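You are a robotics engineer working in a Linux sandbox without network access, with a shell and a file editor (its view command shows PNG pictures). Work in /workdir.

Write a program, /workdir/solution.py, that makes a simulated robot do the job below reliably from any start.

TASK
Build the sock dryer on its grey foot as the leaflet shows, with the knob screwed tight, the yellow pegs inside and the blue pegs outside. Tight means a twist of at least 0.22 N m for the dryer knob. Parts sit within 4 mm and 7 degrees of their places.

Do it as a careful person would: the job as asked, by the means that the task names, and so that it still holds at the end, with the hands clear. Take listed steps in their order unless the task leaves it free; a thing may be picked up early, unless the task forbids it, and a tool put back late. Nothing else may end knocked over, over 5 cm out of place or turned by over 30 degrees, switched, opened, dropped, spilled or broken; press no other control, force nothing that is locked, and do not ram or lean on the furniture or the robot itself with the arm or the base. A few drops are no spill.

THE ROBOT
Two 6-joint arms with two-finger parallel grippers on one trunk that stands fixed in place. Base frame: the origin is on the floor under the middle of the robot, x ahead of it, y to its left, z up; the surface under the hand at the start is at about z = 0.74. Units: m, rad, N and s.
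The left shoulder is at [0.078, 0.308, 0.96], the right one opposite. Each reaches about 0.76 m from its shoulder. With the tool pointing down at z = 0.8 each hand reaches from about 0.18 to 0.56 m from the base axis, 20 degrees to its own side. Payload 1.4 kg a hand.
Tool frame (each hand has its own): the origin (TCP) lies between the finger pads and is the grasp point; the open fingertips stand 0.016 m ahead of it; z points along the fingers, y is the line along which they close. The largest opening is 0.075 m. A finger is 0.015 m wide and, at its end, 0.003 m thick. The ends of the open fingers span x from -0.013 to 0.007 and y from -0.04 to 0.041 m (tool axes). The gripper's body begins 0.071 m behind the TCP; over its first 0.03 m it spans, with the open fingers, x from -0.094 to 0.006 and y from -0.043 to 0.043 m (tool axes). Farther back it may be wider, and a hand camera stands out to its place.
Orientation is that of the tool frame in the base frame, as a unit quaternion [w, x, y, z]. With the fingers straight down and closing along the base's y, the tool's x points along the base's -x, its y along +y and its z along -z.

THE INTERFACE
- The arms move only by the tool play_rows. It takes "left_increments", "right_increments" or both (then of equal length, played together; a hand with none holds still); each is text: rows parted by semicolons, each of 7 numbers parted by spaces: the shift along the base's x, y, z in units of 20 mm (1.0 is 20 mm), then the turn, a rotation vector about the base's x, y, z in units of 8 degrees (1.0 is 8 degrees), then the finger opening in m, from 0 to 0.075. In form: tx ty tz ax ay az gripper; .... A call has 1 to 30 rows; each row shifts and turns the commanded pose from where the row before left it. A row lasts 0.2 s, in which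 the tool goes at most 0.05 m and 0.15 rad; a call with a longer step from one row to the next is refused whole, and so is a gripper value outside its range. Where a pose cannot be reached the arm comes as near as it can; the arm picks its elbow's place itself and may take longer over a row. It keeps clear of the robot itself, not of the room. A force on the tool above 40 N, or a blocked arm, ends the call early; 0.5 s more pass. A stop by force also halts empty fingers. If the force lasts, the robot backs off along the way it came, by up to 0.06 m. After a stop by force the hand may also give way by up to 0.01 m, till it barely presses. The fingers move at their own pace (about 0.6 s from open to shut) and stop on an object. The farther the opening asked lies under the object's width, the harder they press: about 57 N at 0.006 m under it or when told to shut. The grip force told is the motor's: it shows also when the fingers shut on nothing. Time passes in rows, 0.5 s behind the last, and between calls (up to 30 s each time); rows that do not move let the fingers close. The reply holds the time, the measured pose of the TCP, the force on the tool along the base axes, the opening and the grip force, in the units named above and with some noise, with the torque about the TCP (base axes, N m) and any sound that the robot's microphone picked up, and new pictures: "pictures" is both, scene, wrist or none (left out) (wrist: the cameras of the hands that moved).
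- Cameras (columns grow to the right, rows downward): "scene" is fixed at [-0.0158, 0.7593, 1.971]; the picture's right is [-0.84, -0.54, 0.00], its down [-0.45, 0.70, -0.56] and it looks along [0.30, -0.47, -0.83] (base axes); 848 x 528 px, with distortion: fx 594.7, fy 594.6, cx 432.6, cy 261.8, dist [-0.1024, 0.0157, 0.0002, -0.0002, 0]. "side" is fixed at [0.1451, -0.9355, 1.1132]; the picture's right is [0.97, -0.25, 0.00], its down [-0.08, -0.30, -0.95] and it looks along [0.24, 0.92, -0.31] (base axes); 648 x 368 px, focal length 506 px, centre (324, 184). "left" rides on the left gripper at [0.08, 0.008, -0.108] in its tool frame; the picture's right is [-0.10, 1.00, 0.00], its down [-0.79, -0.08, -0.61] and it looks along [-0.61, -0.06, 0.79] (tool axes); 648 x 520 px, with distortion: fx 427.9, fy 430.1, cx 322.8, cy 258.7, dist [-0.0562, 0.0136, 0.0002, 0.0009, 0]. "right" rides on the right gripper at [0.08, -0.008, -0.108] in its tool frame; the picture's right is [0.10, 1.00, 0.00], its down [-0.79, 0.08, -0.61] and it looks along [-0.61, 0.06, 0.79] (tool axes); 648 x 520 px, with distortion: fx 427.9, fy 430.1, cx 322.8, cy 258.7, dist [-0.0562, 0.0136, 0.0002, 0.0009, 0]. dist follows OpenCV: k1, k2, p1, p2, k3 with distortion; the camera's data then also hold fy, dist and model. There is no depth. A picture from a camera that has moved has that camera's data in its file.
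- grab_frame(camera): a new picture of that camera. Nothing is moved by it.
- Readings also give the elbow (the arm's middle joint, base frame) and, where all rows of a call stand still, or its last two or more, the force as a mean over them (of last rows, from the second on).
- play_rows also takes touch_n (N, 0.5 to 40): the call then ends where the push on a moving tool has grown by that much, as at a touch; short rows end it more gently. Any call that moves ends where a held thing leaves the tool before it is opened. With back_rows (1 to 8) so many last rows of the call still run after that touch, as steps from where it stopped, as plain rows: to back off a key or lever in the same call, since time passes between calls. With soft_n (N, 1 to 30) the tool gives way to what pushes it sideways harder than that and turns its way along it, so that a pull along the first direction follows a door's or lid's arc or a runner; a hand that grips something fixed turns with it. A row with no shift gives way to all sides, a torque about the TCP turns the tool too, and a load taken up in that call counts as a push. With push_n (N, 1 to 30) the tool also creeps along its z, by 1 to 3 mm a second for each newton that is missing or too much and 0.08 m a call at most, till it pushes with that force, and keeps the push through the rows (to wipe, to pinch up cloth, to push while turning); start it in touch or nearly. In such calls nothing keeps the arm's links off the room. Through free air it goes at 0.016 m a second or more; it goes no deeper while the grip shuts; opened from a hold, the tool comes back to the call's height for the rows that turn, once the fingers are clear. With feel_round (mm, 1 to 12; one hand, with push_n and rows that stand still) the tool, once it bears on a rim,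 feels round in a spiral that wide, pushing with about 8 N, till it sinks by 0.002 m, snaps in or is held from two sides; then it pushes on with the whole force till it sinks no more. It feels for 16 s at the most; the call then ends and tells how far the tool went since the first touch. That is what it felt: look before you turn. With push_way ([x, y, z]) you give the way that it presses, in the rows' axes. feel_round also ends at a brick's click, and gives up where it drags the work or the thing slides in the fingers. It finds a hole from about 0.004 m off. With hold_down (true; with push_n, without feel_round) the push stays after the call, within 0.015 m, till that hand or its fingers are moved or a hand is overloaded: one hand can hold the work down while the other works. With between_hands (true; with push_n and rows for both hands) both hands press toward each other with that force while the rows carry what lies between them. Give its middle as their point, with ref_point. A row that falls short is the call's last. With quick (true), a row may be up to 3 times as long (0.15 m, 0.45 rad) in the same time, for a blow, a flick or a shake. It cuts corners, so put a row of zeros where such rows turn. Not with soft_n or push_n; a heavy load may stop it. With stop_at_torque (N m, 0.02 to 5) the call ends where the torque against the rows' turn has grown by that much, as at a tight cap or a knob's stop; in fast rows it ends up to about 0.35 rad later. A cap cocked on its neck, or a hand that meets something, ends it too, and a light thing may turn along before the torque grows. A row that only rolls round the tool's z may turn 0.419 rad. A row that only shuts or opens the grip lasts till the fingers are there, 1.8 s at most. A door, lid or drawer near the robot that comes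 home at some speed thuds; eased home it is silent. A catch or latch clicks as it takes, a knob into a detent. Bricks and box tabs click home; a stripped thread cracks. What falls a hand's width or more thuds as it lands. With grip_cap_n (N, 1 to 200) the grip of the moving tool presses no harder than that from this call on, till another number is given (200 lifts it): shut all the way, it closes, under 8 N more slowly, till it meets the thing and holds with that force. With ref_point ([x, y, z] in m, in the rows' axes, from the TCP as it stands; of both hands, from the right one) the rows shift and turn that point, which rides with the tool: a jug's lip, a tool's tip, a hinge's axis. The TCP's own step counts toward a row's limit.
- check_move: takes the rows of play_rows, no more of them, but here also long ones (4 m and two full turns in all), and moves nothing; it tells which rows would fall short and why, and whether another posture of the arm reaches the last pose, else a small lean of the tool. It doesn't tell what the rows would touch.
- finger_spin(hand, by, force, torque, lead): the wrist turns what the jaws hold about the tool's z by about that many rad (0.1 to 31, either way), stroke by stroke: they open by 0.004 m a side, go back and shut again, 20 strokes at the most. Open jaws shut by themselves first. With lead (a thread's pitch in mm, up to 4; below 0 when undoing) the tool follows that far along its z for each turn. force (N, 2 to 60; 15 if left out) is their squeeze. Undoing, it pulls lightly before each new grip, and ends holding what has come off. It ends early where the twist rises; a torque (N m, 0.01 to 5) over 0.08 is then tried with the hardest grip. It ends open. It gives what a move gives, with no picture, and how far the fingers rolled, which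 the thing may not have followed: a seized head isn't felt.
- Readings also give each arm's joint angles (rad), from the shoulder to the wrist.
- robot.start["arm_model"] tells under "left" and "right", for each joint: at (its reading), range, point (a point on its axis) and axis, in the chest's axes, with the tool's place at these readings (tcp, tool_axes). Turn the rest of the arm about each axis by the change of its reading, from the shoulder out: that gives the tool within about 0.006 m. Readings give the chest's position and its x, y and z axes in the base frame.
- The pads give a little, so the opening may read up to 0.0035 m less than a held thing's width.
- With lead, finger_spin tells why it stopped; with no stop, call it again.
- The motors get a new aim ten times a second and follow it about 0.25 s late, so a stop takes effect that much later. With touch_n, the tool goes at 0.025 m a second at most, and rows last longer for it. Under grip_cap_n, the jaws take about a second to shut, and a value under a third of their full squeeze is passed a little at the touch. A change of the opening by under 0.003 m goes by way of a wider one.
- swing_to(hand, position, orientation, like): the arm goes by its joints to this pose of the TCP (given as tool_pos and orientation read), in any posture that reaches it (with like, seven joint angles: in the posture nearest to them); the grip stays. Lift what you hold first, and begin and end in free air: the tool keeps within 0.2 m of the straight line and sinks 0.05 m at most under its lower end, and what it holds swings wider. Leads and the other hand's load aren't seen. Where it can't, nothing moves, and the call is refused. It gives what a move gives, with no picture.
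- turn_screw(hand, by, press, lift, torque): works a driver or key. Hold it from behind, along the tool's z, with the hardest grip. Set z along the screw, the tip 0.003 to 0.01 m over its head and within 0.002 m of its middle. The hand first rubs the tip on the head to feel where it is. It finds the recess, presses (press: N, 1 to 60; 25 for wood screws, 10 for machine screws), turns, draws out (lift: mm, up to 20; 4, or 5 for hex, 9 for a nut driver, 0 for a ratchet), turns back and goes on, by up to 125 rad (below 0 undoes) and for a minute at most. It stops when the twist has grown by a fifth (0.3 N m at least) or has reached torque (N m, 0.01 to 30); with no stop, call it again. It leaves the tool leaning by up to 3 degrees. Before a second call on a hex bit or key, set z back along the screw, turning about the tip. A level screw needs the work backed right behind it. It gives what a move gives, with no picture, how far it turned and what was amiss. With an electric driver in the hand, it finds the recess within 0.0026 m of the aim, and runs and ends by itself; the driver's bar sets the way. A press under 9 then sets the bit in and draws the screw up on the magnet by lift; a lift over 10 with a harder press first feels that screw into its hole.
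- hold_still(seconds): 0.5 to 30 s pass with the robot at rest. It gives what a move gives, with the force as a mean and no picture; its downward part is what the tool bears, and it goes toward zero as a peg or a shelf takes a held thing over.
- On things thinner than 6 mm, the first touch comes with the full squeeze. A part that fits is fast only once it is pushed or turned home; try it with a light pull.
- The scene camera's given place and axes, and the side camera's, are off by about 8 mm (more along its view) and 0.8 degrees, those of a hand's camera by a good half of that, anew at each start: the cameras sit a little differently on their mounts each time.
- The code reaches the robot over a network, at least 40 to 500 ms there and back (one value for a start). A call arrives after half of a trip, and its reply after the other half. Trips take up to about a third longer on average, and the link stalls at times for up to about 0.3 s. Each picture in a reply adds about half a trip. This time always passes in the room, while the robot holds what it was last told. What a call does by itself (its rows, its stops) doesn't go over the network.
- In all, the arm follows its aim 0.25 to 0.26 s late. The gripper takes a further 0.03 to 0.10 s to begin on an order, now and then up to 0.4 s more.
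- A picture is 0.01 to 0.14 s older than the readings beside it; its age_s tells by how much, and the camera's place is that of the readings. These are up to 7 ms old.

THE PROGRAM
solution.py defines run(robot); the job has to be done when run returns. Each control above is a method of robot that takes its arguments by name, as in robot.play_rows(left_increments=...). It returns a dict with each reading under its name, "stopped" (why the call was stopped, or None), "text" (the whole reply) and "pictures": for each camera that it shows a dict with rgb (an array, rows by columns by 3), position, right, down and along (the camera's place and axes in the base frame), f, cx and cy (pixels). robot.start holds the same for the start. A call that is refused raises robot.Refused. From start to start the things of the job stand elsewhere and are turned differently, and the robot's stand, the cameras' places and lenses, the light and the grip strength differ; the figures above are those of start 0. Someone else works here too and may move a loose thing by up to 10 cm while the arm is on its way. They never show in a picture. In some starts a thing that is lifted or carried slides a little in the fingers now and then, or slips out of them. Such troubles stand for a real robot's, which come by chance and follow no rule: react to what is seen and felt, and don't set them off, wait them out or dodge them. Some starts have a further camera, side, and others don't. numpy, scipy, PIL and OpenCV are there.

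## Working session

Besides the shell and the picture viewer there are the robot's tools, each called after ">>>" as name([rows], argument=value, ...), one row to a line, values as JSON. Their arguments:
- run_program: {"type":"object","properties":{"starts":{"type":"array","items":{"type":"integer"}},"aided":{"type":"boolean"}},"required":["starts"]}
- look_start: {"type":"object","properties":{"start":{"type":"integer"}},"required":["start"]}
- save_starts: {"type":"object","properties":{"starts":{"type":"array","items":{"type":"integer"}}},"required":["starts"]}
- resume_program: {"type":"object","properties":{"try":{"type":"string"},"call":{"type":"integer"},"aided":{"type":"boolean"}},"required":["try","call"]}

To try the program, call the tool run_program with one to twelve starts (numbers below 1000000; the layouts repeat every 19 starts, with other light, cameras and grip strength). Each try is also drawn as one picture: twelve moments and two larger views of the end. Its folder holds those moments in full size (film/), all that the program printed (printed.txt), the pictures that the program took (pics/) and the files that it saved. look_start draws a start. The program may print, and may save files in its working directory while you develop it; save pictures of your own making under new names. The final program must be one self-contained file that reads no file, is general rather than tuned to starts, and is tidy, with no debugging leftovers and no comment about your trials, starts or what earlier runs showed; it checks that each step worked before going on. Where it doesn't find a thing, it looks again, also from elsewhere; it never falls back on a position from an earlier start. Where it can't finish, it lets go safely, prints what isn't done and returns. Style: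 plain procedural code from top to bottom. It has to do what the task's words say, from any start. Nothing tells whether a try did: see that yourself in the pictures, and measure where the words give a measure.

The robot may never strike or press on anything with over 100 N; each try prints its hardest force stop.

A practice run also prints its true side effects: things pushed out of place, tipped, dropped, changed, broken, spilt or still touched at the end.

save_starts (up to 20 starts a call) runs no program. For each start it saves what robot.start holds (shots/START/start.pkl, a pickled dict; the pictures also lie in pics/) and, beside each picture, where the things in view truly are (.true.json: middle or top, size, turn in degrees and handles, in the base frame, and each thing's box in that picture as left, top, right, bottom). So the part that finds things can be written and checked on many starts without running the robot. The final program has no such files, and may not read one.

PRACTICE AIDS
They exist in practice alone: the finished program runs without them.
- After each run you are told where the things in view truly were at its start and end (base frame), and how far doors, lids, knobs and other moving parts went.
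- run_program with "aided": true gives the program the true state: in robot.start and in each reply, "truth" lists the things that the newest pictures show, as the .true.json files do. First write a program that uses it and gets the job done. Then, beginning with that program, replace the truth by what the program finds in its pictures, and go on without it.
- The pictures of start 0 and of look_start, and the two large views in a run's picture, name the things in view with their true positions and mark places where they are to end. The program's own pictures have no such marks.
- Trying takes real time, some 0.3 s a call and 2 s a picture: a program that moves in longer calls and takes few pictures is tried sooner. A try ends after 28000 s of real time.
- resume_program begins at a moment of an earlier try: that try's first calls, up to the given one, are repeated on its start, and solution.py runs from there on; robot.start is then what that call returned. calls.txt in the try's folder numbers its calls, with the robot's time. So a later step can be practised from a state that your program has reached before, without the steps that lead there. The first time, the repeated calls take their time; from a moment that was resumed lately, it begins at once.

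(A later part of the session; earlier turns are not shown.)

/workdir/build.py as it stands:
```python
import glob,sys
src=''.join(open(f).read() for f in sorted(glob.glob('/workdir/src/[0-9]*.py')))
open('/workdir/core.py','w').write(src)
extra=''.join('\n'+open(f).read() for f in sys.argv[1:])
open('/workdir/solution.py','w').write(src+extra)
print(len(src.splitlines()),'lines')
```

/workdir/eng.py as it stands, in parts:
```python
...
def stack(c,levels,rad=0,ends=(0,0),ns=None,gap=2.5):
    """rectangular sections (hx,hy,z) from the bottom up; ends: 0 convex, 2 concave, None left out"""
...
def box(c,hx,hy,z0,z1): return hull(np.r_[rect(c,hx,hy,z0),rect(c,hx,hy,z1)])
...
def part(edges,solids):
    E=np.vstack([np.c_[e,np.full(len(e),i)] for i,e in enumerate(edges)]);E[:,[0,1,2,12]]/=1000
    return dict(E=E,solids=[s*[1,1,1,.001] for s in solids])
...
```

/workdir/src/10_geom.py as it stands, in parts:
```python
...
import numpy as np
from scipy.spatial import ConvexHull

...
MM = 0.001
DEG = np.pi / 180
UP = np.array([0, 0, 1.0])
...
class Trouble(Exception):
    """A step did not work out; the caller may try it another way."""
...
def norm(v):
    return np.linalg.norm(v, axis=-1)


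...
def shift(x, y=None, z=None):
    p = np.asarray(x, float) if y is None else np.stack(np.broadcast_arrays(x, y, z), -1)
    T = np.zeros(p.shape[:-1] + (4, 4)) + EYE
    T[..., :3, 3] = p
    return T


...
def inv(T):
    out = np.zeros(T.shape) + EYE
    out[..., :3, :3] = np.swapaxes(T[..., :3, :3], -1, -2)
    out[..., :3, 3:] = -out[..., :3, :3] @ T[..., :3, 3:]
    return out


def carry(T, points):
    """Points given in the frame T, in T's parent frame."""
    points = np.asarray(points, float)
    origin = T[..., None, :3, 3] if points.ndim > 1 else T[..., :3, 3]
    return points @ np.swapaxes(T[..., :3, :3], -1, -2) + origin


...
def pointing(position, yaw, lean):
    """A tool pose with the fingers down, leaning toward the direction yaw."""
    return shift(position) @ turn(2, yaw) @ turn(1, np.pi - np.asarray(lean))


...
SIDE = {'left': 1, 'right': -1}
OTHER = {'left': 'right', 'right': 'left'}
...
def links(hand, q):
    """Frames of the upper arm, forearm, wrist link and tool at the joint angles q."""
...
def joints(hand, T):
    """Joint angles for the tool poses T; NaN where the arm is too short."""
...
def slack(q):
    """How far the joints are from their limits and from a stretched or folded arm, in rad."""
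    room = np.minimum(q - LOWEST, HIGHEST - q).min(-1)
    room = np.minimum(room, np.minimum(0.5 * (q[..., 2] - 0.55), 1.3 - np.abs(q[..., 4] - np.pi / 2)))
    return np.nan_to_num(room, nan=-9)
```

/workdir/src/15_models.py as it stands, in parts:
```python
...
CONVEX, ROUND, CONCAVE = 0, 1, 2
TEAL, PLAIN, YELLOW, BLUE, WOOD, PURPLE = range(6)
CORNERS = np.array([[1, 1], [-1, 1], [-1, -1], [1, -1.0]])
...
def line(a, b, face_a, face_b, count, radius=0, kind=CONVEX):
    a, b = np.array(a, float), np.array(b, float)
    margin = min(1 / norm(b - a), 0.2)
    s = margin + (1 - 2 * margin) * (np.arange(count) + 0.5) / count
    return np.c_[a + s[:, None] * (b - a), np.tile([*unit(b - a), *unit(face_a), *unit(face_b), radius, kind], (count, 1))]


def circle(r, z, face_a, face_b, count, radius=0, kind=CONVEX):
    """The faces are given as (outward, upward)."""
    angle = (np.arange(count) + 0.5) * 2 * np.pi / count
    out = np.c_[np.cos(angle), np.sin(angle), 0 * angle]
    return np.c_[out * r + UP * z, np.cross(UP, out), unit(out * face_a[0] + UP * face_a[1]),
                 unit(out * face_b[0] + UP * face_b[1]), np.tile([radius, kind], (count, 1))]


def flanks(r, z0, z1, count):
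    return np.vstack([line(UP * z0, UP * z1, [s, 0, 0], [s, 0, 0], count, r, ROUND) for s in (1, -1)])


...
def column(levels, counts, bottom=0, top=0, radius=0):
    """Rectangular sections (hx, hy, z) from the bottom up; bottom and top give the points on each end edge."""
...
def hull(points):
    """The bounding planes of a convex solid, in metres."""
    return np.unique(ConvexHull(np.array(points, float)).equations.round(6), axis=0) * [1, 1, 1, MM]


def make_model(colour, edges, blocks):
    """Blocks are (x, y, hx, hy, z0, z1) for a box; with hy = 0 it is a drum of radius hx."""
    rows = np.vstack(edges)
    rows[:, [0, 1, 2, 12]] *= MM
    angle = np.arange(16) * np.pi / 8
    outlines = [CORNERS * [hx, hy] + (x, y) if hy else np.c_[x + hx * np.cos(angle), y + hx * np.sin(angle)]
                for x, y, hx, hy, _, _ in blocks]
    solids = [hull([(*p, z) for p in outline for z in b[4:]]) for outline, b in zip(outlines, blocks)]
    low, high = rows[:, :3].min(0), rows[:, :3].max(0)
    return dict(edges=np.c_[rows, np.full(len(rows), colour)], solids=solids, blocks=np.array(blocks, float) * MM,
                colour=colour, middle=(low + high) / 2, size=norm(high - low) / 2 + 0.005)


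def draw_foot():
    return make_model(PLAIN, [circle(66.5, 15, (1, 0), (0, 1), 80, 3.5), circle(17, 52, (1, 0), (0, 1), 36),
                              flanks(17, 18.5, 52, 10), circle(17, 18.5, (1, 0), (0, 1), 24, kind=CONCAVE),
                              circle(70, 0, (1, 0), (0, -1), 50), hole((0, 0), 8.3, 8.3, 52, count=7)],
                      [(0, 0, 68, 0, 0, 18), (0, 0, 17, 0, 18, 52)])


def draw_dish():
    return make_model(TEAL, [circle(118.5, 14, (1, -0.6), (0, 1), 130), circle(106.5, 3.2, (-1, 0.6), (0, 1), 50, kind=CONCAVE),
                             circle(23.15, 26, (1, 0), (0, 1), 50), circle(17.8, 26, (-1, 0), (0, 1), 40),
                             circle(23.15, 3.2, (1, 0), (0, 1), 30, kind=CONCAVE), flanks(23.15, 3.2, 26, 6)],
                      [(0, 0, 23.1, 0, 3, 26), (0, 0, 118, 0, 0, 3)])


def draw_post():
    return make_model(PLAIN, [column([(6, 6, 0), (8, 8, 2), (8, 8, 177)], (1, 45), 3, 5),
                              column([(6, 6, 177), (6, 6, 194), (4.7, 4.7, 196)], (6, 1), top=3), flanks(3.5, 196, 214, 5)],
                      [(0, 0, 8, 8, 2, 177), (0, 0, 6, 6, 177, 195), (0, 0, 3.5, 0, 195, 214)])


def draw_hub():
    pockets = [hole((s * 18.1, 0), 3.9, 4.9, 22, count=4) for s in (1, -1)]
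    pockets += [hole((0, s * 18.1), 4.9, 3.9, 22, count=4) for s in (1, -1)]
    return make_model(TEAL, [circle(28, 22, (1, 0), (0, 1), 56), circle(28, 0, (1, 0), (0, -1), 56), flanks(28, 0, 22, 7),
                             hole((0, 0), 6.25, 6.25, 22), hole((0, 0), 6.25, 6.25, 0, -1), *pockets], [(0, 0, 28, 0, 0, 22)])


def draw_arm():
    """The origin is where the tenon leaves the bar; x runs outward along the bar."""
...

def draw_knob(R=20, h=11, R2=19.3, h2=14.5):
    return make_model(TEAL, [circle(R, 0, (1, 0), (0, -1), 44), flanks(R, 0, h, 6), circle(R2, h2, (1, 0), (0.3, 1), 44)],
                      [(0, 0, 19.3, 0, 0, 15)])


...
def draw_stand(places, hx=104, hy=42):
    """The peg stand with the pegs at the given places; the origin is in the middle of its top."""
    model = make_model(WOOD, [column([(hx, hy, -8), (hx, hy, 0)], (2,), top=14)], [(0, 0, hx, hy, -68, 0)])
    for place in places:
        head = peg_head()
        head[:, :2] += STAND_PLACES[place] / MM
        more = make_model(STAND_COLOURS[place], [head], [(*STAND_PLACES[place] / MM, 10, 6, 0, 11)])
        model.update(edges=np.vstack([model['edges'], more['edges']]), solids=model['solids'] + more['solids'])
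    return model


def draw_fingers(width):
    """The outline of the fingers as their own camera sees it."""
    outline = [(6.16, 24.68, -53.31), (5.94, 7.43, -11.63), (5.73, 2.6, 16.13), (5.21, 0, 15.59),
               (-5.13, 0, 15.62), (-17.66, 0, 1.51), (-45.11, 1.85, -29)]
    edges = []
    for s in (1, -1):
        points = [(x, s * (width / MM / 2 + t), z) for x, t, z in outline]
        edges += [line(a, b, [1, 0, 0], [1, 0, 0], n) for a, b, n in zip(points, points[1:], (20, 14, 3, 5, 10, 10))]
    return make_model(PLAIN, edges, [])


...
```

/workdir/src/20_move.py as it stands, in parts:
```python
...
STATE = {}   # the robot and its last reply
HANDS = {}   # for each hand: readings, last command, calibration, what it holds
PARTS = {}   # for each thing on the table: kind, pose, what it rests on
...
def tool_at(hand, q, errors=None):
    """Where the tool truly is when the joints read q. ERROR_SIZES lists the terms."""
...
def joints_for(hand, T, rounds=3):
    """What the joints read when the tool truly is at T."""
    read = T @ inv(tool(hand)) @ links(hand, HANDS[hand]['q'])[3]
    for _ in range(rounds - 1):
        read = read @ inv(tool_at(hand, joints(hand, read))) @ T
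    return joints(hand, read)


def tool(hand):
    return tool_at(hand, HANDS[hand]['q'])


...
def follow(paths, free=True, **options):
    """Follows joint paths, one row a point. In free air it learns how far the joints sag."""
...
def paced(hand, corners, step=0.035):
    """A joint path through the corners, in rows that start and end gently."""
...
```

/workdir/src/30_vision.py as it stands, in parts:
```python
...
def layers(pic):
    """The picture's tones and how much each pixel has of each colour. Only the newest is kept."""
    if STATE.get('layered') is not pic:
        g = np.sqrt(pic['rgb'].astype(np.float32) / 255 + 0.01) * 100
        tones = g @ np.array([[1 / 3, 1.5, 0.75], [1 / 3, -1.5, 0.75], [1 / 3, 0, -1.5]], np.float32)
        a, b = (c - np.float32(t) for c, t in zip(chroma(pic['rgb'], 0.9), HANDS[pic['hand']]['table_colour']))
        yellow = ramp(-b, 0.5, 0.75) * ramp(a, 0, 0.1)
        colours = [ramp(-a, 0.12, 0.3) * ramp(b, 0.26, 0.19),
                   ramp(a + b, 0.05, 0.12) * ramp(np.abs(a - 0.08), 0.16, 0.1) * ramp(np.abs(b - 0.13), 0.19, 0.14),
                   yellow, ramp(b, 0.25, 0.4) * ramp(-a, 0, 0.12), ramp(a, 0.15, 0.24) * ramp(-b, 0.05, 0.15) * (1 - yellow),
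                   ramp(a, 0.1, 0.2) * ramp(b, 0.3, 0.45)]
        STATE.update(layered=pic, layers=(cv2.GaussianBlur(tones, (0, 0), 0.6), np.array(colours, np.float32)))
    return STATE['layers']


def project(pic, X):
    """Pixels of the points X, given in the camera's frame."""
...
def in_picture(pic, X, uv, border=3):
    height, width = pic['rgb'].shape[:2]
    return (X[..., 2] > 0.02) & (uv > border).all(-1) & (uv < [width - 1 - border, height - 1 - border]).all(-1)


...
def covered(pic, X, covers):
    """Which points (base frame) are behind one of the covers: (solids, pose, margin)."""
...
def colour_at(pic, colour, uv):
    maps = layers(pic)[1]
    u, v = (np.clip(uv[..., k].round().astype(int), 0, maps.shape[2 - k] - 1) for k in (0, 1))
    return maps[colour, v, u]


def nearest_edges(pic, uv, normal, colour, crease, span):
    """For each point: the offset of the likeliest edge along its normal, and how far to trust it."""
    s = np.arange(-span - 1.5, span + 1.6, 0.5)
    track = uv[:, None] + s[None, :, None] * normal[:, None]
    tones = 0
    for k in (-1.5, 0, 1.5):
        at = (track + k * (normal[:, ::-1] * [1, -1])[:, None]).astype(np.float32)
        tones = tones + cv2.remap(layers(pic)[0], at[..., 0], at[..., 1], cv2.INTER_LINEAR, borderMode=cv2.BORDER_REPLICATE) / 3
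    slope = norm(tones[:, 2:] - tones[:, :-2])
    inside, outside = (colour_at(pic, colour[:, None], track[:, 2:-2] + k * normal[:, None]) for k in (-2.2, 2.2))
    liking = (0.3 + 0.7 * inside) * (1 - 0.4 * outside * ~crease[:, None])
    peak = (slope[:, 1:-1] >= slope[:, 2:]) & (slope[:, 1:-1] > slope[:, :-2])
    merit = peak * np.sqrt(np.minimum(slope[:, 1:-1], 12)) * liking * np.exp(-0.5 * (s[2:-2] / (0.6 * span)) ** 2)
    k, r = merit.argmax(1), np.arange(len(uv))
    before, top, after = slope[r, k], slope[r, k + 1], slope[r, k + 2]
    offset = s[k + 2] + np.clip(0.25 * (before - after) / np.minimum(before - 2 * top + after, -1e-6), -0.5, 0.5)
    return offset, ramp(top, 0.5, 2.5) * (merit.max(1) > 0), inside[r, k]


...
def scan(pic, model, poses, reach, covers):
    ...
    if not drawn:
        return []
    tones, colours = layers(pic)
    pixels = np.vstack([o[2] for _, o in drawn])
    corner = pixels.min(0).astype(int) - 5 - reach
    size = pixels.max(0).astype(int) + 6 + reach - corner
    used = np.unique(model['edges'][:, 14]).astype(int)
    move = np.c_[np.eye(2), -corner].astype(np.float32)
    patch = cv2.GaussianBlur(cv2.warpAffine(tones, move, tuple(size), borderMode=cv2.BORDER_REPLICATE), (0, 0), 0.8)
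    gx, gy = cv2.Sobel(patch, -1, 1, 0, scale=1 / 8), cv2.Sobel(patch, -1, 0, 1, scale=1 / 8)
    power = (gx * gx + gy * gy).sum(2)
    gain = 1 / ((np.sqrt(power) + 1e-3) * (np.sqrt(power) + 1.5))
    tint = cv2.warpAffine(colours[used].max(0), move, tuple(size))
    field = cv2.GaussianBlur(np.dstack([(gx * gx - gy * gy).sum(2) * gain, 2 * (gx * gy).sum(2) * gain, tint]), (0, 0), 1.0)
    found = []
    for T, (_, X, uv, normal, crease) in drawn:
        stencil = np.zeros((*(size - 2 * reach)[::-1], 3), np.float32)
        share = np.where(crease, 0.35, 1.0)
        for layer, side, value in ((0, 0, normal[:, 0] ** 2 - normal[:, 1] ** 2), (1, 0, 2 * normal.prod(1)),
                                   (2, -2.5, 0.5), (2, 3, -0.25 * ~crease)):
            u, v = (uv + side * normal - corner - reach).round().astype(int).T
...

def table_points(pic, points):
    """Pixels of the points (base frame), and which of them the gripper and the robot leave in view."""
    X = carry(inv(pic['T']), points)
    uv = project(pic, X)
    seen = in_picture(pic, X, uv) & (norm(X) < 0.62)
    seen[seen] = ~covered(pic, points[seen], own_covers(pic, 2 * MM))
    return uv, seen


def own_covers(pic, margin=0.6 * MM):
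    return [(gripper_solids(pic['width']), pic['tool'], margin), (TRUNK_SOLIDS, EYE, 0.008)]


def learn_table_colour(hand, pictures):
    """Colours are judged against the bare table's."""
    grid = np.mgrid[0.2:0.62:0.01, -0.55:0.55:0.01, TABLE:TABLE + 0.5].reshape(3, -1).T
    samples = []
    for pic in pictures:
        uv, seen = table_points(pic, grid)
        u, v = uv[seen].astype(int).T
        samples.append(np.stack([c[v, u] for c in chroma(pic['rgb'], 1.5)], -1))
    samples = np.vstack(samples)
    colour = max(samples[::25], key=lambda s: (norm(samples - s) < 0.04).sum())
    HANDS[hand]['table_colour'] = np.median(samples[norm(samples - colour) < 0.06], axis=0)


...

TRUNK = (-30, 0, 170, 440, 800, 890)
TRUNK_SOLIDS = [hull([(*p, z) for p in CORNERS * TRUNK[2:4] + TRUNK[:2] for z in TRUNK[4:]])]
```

View /workdir/v/a.png

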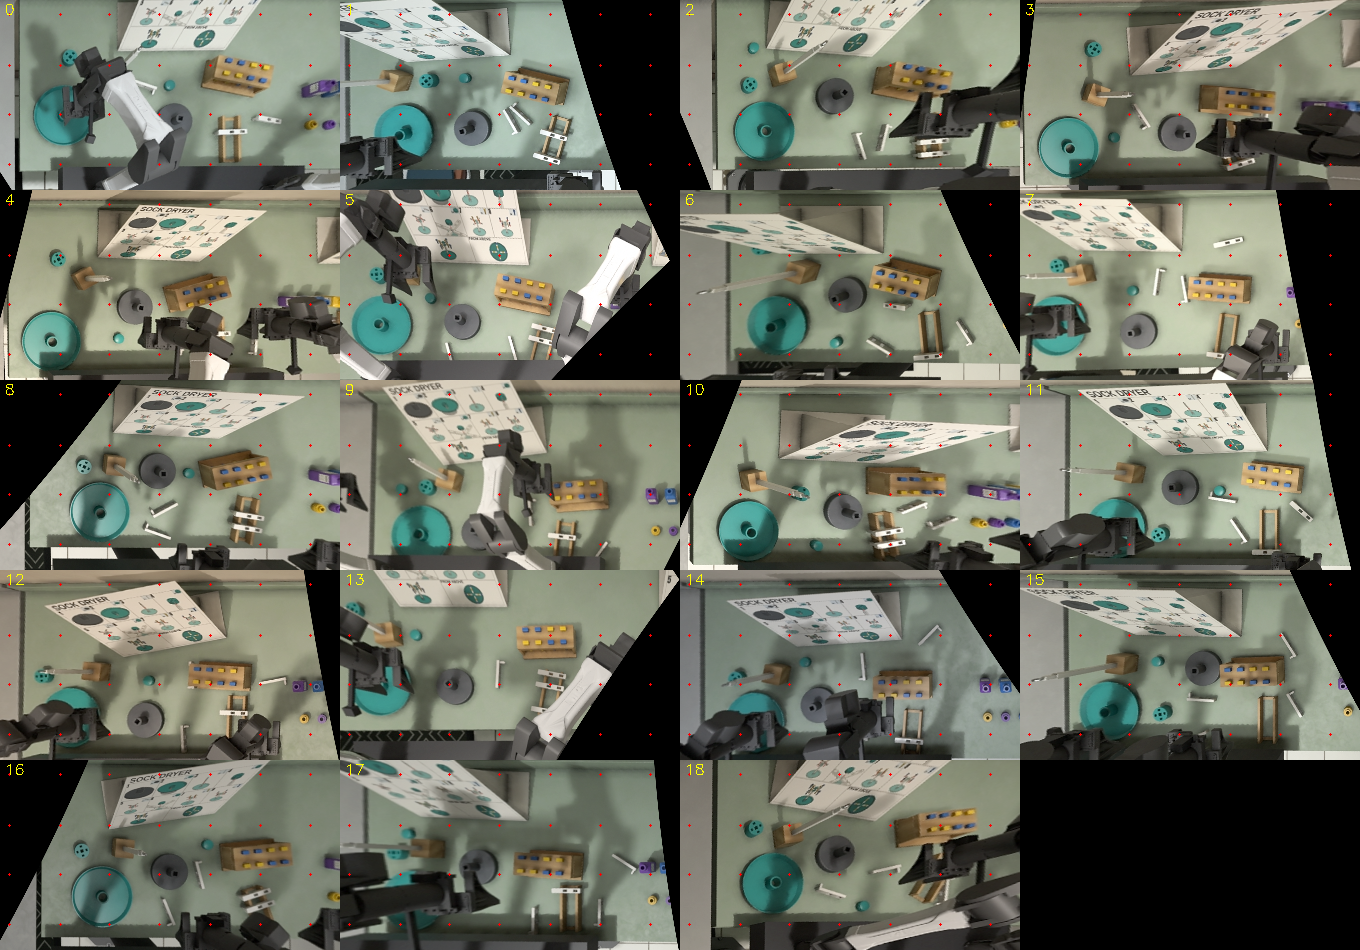

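```bash
cd /workdir
python - <<'E'
s=open('src/15_models.py').read()
a=s.index('def make_model');b=s.index('def draw_foot')
s=s[:a]+'''def box(x, y, hx, hy, z0, z1, count):
    edges = column([(hx, hy, z0), (hx, hy, z1)], (3,), count, count)
    edges[:, :2] += x, y
    return edges


def block_corners(block):
    x, y, hx, hy, *levels = block
    angle = np.arange(16) * np.pi / 8
    outline = CORNERS * [hx, hy] + (x, y) if hy > 0 else np.c_[x + hx * np.cos(angle), y + hx * np.sin(angle)]
    return np.array([(*p, z) for p in outline for z in levels])


def make_model(colour, edges, blocks):
    """A block (x, y, hx, hy, z0, z1) is a box; with hy = 0 a drum of radius hx; with hy < 0 a ring with the bore -hy."""
    rows = np.vstack(edges)
    rows[:, [0, 1, 2, 12]] *= MM
    points = np.vstack([block_corners(b) * MM for b in blocks] or [rows[:, :3]])
    middle = (points.min(0) + points.max(0)) / 2
    return dict(edges=np.c_[rows, np.full(len(rows), colour)], solids=[hull(block_corners(b)) for b in blocks if b[3] >= 0],
                blocks=np.array(blocks, float) * MM, colour=colour, middle=middle, size=norm(points - middle).max())


def joined(model, others):
    """One model made of a model and others, given as (model, pose in the first one's frame)."""
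    edges, solids = [model['edges']], list(model['solids'])
    for other, T in others:
        E = other['edges'].copy()
        E[:, :3], E[:, 3:6] = carry(T, E[:, :3]), E[:, 3:6] @ T[:3, :3].T
        flat = E[:, 13] != ROUND
        E[flat, 6:12] = np.c_[E[flat, 6:9] @ T[:3, :3].T, E[flat, 9:12] @ T[:3, :3].T]
        edges.append(E)
        solids += [planes @ inv(T) for planes in other['solids']]
    return dict(model, edges=np.vstack(edges), solids=solids)


'''+s[b:]
s=s.replace("[(0, 0, 23.1, 0, 3, 26), (0, 0, 118, 0, 0, 3)])","[(0, 0, 23.1, 0, 3, 26), (0, 0, 118, 0, 0, 3), (0, 0, 118.5, -108, 0, 14)])")
a=s.index('def draw_knob');b=s.index('def draw_fingers')
s=s[:a]+'''def draw_knob():
    return make_model(TEAL, [circle(20, 0, (1, 0), (0, -1), 44), flanks(20, 0, 10.2, 6), circle(18.7, 13.2, (1, 0), (0.3, 1), 44),
                             circle(18.7, 10.2, (1, 0), (1, 0.5), 30, kind=CONCAVE)],
                      [(0, 0, 19.5, 0, 0, 10), (0, 0, 18.2, 0, 10, 13), (0, 0, 7, 0, 13, 17)])


def draw_peg_head(colour):
    return make_model(colour, [column([(11, 7, 0), (11, 7, 12)], (4,), 6, 6, 2.5)], [(0, 0, 10.3, 6.2, 0.8, 11.2)])


def draw_peg(colour):
    """The origin is in the middle of the head's underside; x runs along the head."""
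    edges = [draw_peg_head(colour)['edges'][:, :14] / [MM, MM, MM, *[1] * 9, MM, 1],
             column([(2.9, 4.5, -52), (5.65, 4.5, -43.3), (7.75, 4.5, -11), (7.75, 4.5, 0)], (5, 14, 4), bottom=6)]
    edges += [line([-4.8, s * 4.5, -11], [4.8, s * 4.5, -11], [0, s, 0], -UP, 6) for s in (1, -1)]
    return make_model(colour, edges, [(0, 0, 10.3, 6.2, 0.8, 11.2), (0, 0, 7.5, 4.4, -14, 1), (0, 0, 5.6, 4.4, -43, -14),
                                      (0, 0, 2.8, 4.4, -52, -43)])


def draw_stand():
    return make_model(WOOD, [box(0, 0, 105, 42, 54.5, 68, 14), box(0, 0, 105, 53, 0, 7.7, 10)],
                      [(0, 0, 105, 42, 0, 68), (0, 0, 105, 53, 0, 7.7)])


def draw_rack():
    rails = [(0, s * 30, 90, 5, 0, 23.5) for s in (1, -1)]
    bars = [(s * 83, 0, 5, 25, 0, 8) for s in (1, -1)]
    return make_model(WOOD, [box(*rail, 14) for rail in rails], rails + bars)


def draw_block():
    return make_model(WOOD, [box(0, 0, 35, 35, 0, 45, 10)], [(0, 0, 35, 35, 0, 45)])


def draw_leaflet():
    """The origin is in the middle of its lower edge; it leans back along x."""
    edges = [line([0, -200, 2], [0, 200, 2], [-1, 0, 0.3], -UP, 60)]
    edges += [line([0, s * 200, 2], [45, s * 200, 150], [-1, 0, 0.3], [0, s, 0], 25) for s in (1, -1)]
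    return make_model(PLAIN, edges, [(80, 0, 80, 200, 0, 50), (87, 0, 73, 200, 50, 120), (97, 0, 63, 200, 120, 340)])


'''+s[b:]
a=s.index('STAND_PLACES')
s=s[:a]+'''STAND_PLACES = [shift([x, y, 0.068]) for y in (-0.024, 0.024) for x in (-0.069, -0.023, 0.023, 0.069)]
STAND_PEGS = ['yellow', 'yellow', 'blue', 'blue', 'blue', 'blue', 'yellow', 'yellow']
POST_IN_BLOCK = shift(UP * 0.008)
MODELS = dict(foot=draw_foot(), dish=draw_dish(), post=draw_post(), hub=draw_hub(), arm=draw_arm(), knob=draw_knob(),
              yellow=draw_peg(YELLOW), blue=draw_peg(BLUE), stand=draw_stand(), rack=draw_rack(), block=draw_block(),
              leaflet=draw_leaflet())
HEADS = dict(yellow=draw_peg_head(YELLOW), blue=draw_peg_head(BLUE))
'''
open('src/15_models.py','w').write(s)

s=open('src/30_vision.py').read()
s=s.replace('''    """The picture's tones and how much each pixel has of each colour. Only the newest is kept."""
    if STATE.get('layered') is not pic:''','''    """The picture's tones (times 50) and how much each pixel has of each colour (0 to 255)."""
    if 'layers' not in pic:''')
s=s.replace('''        STATE.update(layered=pic, layers=(cv2.GaussianBlur(tones, (0, 0), 0.6), np.array(colours, np.float32)))
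    return STATE['layers']''','''        pic['layers'] = (cv2.GaussianBlur(tones, (0, 0), 0.6) * 50).astype(np.int16), (np.array(colours) * 255).astype(np.uint8)
    return pic['layers']''')
s=s.replace("    return maps[colour, v, u]\n","    return maps[colour, v, u] / 255\n")
s=s.replace("borderMode=cv2.BORDER_REPLICATE) / 3","borderMode=cv2.BORDER_REPLICATE) / 150")
s=s.replace("patch = cv2.GaussianBlur(cv2.warpAffine(tones, move, tuple(size), borderMode=cv2.BORDER_REPLICATE), (0, 0), 0.8)","patch = cv2.warpAffine(tones, move, tuple(size), borderMode=cv2.BORDER_REPLICATE).astype(np.float32) / 50\n    patch = cv2.GaussianBlur(patch, (0, 0), 0.8)")
s=s.replace("tint = cv2.warpAffine(colours[used].max(0), move, tuple(size))","tint = cv2.warpAffine(colours[used].max(0), move, tuple(size)).astype(np.float32) / 255")
s=s.replace('''def table_points(pic, points):
    """Pixels of the points (base frame), and which of them the gripper and the robot leave in view."""
    X = carry(inv(pic['T']), points)
    uv = project(pic, X)
    seen = in_picture(pic, X, uv) & (norm(X) < 0.62)
    seen[seen] = ~covered(pic, points[seen], own_covers(pic, 2 * MM))''','''def in_view(pic, points, covers):
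    """Pixels of the points (base frame), and which of them are in view."""
    X = carry(inv(pic['T']), points)
    uv = project(pic, X)
    seen = in_picture(pic, X, uv) & (norm(X) < 0.62)
    seen[seen] = ~covered(pic, points[seen], covers)''')
s=s.replace("uv, seen = table_points(pic, grid)","uv, seen = in_view(pic, grid, own_covers(pic, 2 * MM))")
s=s.replace('''TRUNK = (-30, 0, 170, 440, 800, 890)
TRUNK_SOLIDS = [hull([(*p, z) for p in CORNERS * TRUNK[2:4] + TRUNK[:2] for z in TRUNK[4:]])]''','''TRUNK = (-30, 0, 170, 440, 800, 890)
TRUNK_SOLIDS = [hull(block_corners(TRUNK))]''')
open('src/30_vision.py','w').write(s)

open('src/40_room.py','w').write('''

# ---------------------------------------------------------------- keeping clear of things
# The hand and what it holds are balls (x, y, z, radius); all else is blocks.

FINGER_ROWS = [(14.5, -5.5, 5, 1.5), (9, -10.5, 4.3, 2), (2, -15, 3.7, 2.6), (-6, -22, 3, 3.3), (-15, -29, 2, 4.5),
               (-26, -37, 0, 6.8), (-39, -46, -3, 9.5), (-54, -56, -6, 12.5)]
FINGER_BALLS = [(x, s * r, z, r) for s in (1, -1) for z, a, b, r in FINGER_ROWS for x in np.linspace(a, b, 4)]
BODY_BALLS = [(x, y, -72, 18) for x in (-78, -54, -30, -8) for y in (-52, -26, 0, 26, 52)]
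BODY_BALLS += [(-44, 0, -115, 48), (-44, 0, -165, 46), (80, 0, -113, 24), (45, 0, -113, 17), (15, 0, -113, 18)]
HAND_BALLS = np.array(FINGER_BALLS + BODY_BALLS) * MM
FINGER_SIDES = np.r_[np.sign(HAND_BALLS[:len(FINGER_BALLS), 1]), np.zeros(len(BODY_BALLS))]
FOREARM_BALLS = np.outer(np.linspace(0, 1, 6), [-0.06, 0, 0.245])
# the table, the wall, the robot's plate, column and shoulders, and the neighbours' things to the left and right
ROOM = np.array([(500, 0, 600, 1500, 500, 740), (1040, 0, 200, 1500, 500, 1800), TRUNK, (0, 0, 60, 0, 800, 1800),
                 (60, 300, 55, 0, 800, 1000), (60, -300, 55, 0, 800, 1000), (500, 950, 600, 300, 500, 800),
                 (500, -910, 600, 300, 500, 840)]) * MM
HOME = {hand: pointing([0.24, 0.46 * s, 0.97], 35 * DEG * s, 0) for hand, s in SIDE.items()}


def stuffing(model):
    """Balls that fill a model."""
    if 'balls' not in model:
        balls = []
        for x, y, hx, hy, z0, z1 in model['blocks']:
            half = np.array([hx, hy if hy > 0 else hx, (z1 - z0) / 2])
            r = min(half.min(), 0.008)
            pitch = max(1.5 * r, 0.17 * min(half[:2]))
            grid = np.stack(np.meshgrid(*[np.linspace(r - h, h - r, int(np.ceil(2 * (h - r) / pitch - 0.2)) + 1)
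                                          for h in half]), -1).reshape(-1, 3)
            if hy <= 0:
                out = norm(grid[:, :2])
                grid = (grid * np.c_[np.tile(np.minimum(1, (hx - r) / (out + 1e-9))[:, None], 2), np.ones(len(out))])[out >= -hy]
            balls.append(np.c_[grid + [x, y, (z0 + z1) / 2], np.full(len(grid), r)])
        model['balls'] = np.vstack(balls)
    return model['balls']


def gripper_balls(T, opening):
    """Centres and radii of the gripper's balls at the tool poses T."""
    spread = np.multiply.outer(np.asarray(opening) / 2, FINGER_SIDES)[..., None] * [0, 1, 0]
    return carry(T, HAND_BALLS[:, :3] + spread), HAND_BALLS[:, 3]


def load_balls(name, T):
    balls = stuffing(PARTS[name]['model'])
    return carry(T, balls[:, :3]), balls[:, 3]


def together(*sets):
    return np.concatenate([s[0] for s in sets], -2), np.concatenate([s[1] for s in sets])


def arm_balls(hand, q, T, opening):
    return together(gripper_balls(T, opening), (carry(links(hand, q)[1], FOREARM_BALLS), np.full(len(FOREARM_BALLS), 0.05)))


def present_balls(hand, q):
    """The arm at the joint angles q, with its present opening and load."""
    H, T = HANDS[hand], tool_at(hand, q)
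    balls = arm_balls(hand, q, T, H['width'])
    return together(balls, load_balls(H['holds'], T @ H['grasp'])) if H['holds'] else balls


def block_distance(blocks, points):
    best = np.full(points.shape[:-1], 9.0)
    for x, y, hx, hy, z0, z1 in blocks:
        dx, dy, c = points[..., 0] - x, points[..., 1] - y, np.abs(points[..., 2] - (z0 + z1) / 2) - (z1 - z0) / 2
        if hy > 0:
            a, b = np.abs(dx) - hx, np.abs(dy) - hy
        else:
            a = np.hypot(dx, dy) - hx
            b = -hy - hx - a if hy < 0 else a * 0 - 1
        outside = np.sqrt(np.maximum(a, 0) ** 2 + np.maximum(b, 0) ** 2 + np.maximum(c, 0) ** 2)
        best = np.minimum(best, outside + np.minimum(np.maximum(np.maximum(a, b), c), 0))
    return best


def gap_to(balls, model, T):
    """For each pose, the gap between the balls and a thing; gaps over 5 cm all count the same."""
    centres, radii = balls
    gaps = np.full(centres.shape[:-1], 0.05)
    near = ((centres - carry(T, model['middle'])) ** 2).sum(-1) < (model['size'] + 0.05 + radii) ** 2
    if near.any():
        gaps[near] = block_distance(model['blocks'], carry(inv(T), centres[near])) - np.broadcast_to(radii, near.shape)[near]
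    return np.minimum(gaps.min(-1), 0.05)


def gap_between(balls, others):
    """The same for two sets of balls."""
    (a, ra), (b, rb) = balls, others
    square = (a * a).sum(-1)[..., :, None] + (b * b).sum(-1)[..., None, :] - 2 * a @ np.swapaxes(b, -1, -2)
    return np.minimum((np.sqrt(np.maximum(square, 0)) - ra[:, None] - rb).min((-1, -2)), 0.05)


def clearance(balls, ignore=(), room=ROOM):
    gaps = [gap_to(balls, part['model'], part['T']) for name, part in PARTS.items()
            if name not in ignore and part['state'] not in ('held', 'lost')]
    return np.min(gaps + [(block_distance(room, balls[0]) - balls[1]).min(-1, initial=0.05)], 0)


def gap_to_other_hand(hand, balls):
    """The robot wants more room between its own arms than the balls say."""
    return gap_between(balls, present_balls(OTHER[hand], HANDS[OTHER[hand]]['q'])) - 0.004


def travel_gap(hand, q):
    balls = present_balls(hand, q)
    return np.minimum(clearance(balls), gap_to_other_hand(hand, balls))


def route(hand, goal, margin):
    """Corners of a free joint path to the goal, from a road map whose edges are checked when needed."""
    ends = np.array([HANDS[hand]['q'], goal])
    end_gaps, end_places = travel_gap(hand, ends), tool_at(hand, ends)[:, :3, 3]

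    def free(q):
        away = norm(tool_at(hand, q)[:, None, :3, 3] - end_places)
        return travel_gap(hand, q) >= np.minimum(margin, (end_gaps - 0.0015 + 8 * margin * away).min(1))

    def open_way(a, b):
        return free(np.linspace(a, b, int(np.abs((b - a) * JOINT_REACH).sum() / 0.014) + 3)).all()

    if open_way(*ends):
        return list(ends)
    random = STATE['random']
    nodes = ends[0] + np.clip(random.uniform(-0.3, 1.3, (260, 1)), 0, 1) * (ends[1] - ends[0])
    nodes += random.normal(size=(260, 6)) * [0.3, 0.3, 0.3, 0.35, 0.2, 0.2] * random.uniform(0.1, 1.6, (260, 1))
    nodes = nodes[slack(nodes) > 0.04]
    nodes = np.vstack([ends, nodes[free(nodes)]])
    lengths = norm((nodes[:, None] - nodes) * JOINT_REACH) + 0.04
    passed = set()
    for _ in range(250):
        total, before = dijkstra(lengths, indices=1, return_predecessors=True)
        if total[0] > 50:
            return None
        way = [0]
        while way[-1] != 1:
            way.append(before[way[-1]])
        for a, b in zip(way, way[1:]):
            if (a, b) not in passed and not open_way(nodes[a], nodes[b]):
                lengths[a, b] = lengths[b, a] = 99
                break
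            passed.add((a, b))
        else:
            return list(nodes[way])
    return None


def travel(hand, T, may_park=True):
    """Takes the tool to the pose T by a free way; an idle hand that is in the way is parked first."""
    goal, other = joints_for(hand, T), OTHER[hand]
    if slack(goal) < 0:
        raise Trouble('out of reach')
    may_park = may_park and not HANDS[other]['holds'] and not parked(other)
    corners = None
    if not may_park or gap_to_other_hand(hand, present_balls(hand, goal)) > 0.012:
        corners = route(hand, goal, 0.022)
    if corners is None and may_park:
        park(other)
    for margin in (0.022, 0.012, 0.005):
        corners = corners or route(hand, goal, margin)
    if corners is None:
        raise Trouble('no free way')
    legs = [paced(hand, leg, 0.026 if HANDS[hand]['holds'] else 0.036) for leg in zip(corners, corners[1:])]
    stopped = follow({hand: np.vstack([np.vstack([leg, leg[-1]]) for leg in legs])})
    if stopped:
        raise Trouble('stopped on the way: %s' % stopped)


def parked(hand):
    return norm(tool(hand)[:3, 3] - HOME[hand][:3, 3]) < 0.03


def park(hand):
    if not parked(hand):
        travel(hand, HOME[hand], may_park=False)


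JOINT_REACH = np.array([0.45, 0.45, 0.4, 0.3, 0.22, 0.12])
''')
s=open('src/10_geom.py').read()
s=s.replace("from scipy.spatial import ConvexHull","from scipy.sparse.csgraph import dijkstra\nfrom scipy.spatial import ConvexHull")
open('src/10_geom.py','w').write(s)
E
python build.py; python -c "
from du import *
for k,m in MODELS.items(): print(k,len(m['edges']),len(stuffing(m)) if k not in('leaflet','stand') else 0,m['middle']*1000,round(m['size'],3))
for h in SIDE: print(joints(h,HOME[h]),slack(joints(h,HOME[h])))"; cat cover.py | head -40 | cut -c1-200
```

```text
1044 lines
foot 238 148 [ 0.  0. 26.] 0.073
dish 312 257 [ 0.  0. 13.] 0.119
post 266 21 [  0.   0. 108.] 0.107
hub 230 50 [ 0.  0. 11.] 0.03
arm 260 34 [47.5  0.  -4.5] 0.056
knob 130 194 [0.  0.  8.5] 0.021
yellow 192 22 [  0.    0.  -20.4] 0.034
blue 192 22 [  0.    0.  -20.4] 0.034
stand 216 0 [ 0.  0. 34.] 0.122
rack 248 176 [ 0.    0.   11.75] 0.097
block 92 144 [ 0.   0.  22.5] 0.054
leaflet 110 0 [ 80.   0. 170.] 0.274
[-0.71  0.05  1.81  1.28  1.57 -0.1 ] 0.2588204053535337
[-0.71  0.05  1.81  1.28  1.57 -0.1 ] 0.2588204053535337
from core import *
import pickle,kin
np.set_printoptions(precision=3,suppress=True,linewidth=200)
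q=np.array([.2,.1,1.7,1.1,1.4,.3]);T=links('right',q)[3];print(T[:3,3],kin.fk('right',q)[0],joints('right',T),np.abs(pointing([0,0,0],.3,.2)[:3,:3]-kin.ori(.3/DEG,.2/DEG)).max())
from eng import project,hidden,hull
p=pickle.load(open('shots/2/start.pkl','rb'))['pictures']['left']
def grip(w):
    F=[(5.7,0,16),(5.7,2.6,16),(-5.1,0,16),(-5.1,2.6,16),(6,7.4,-11.6),(-29,7.4,-11.6),(6.2,0,-56),(6.2,26,-56),(-58,0,-56),(-58,26,-56)]
    return [hull([(x/1e3,k*(w/2+t/1e3),z/1e3) for x,t,z in F]) for k in(1,-1)]+[hull([(x,y,z) for x in(-.094,.01) for y in(-.08,.08) for z in(-.054,-.09)])]
plate=[hull([(x,y,z) for x in(-.2,.14) for y in(-.45,.45) for z in(.86,.89)])]
X,Y=np.meshgrid(np.arange(.1,.75,.02),np.arange(.62,-.63,-.02),indexing='ij');P=np.c_[X.ravel(),Y.ravel(),0*X.ravel()+.75]
V=[(.29,.36,1.0,25,0),(.29,.17,1.0,-30,-2),(.36,.16,.97,-15,14),(.42,.30,1.05,0,22),(.36,.42,.98,5,12),(.21,.42,.94,70,0)]
n=np.zeros(len(P),int)
for h,s in SIDE.items():
    for x,y,z,yaw,l in V:
        T=pointing([x,y*s,z],yaw*s*DEG,l*DEG);C=T@CAMERA_MOUNT[h]
        if s==1:print(slack(joints(h,T)).round(2),C[:3,3])
        Xc=carry(inv(C),P);uv=project(p,Xc);ok=(Xc[:,2]>0)&(uv>25).all(1)&(uv<[623,495]).all(1)&(norm(Xc)<.6)
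        ok&=~hidden(CAMERA_MOUNT[h][:3,3],carry(inv(T),P),grip(.075),.004)&~hidden(C[:3,3],P,plate);n+=ok
for r,x in zip(n.reshape(X.shape)[::-1],X[::-1,0]): print('%.2f'%x,''.join(str(v) if v else '.' for v in r))
```

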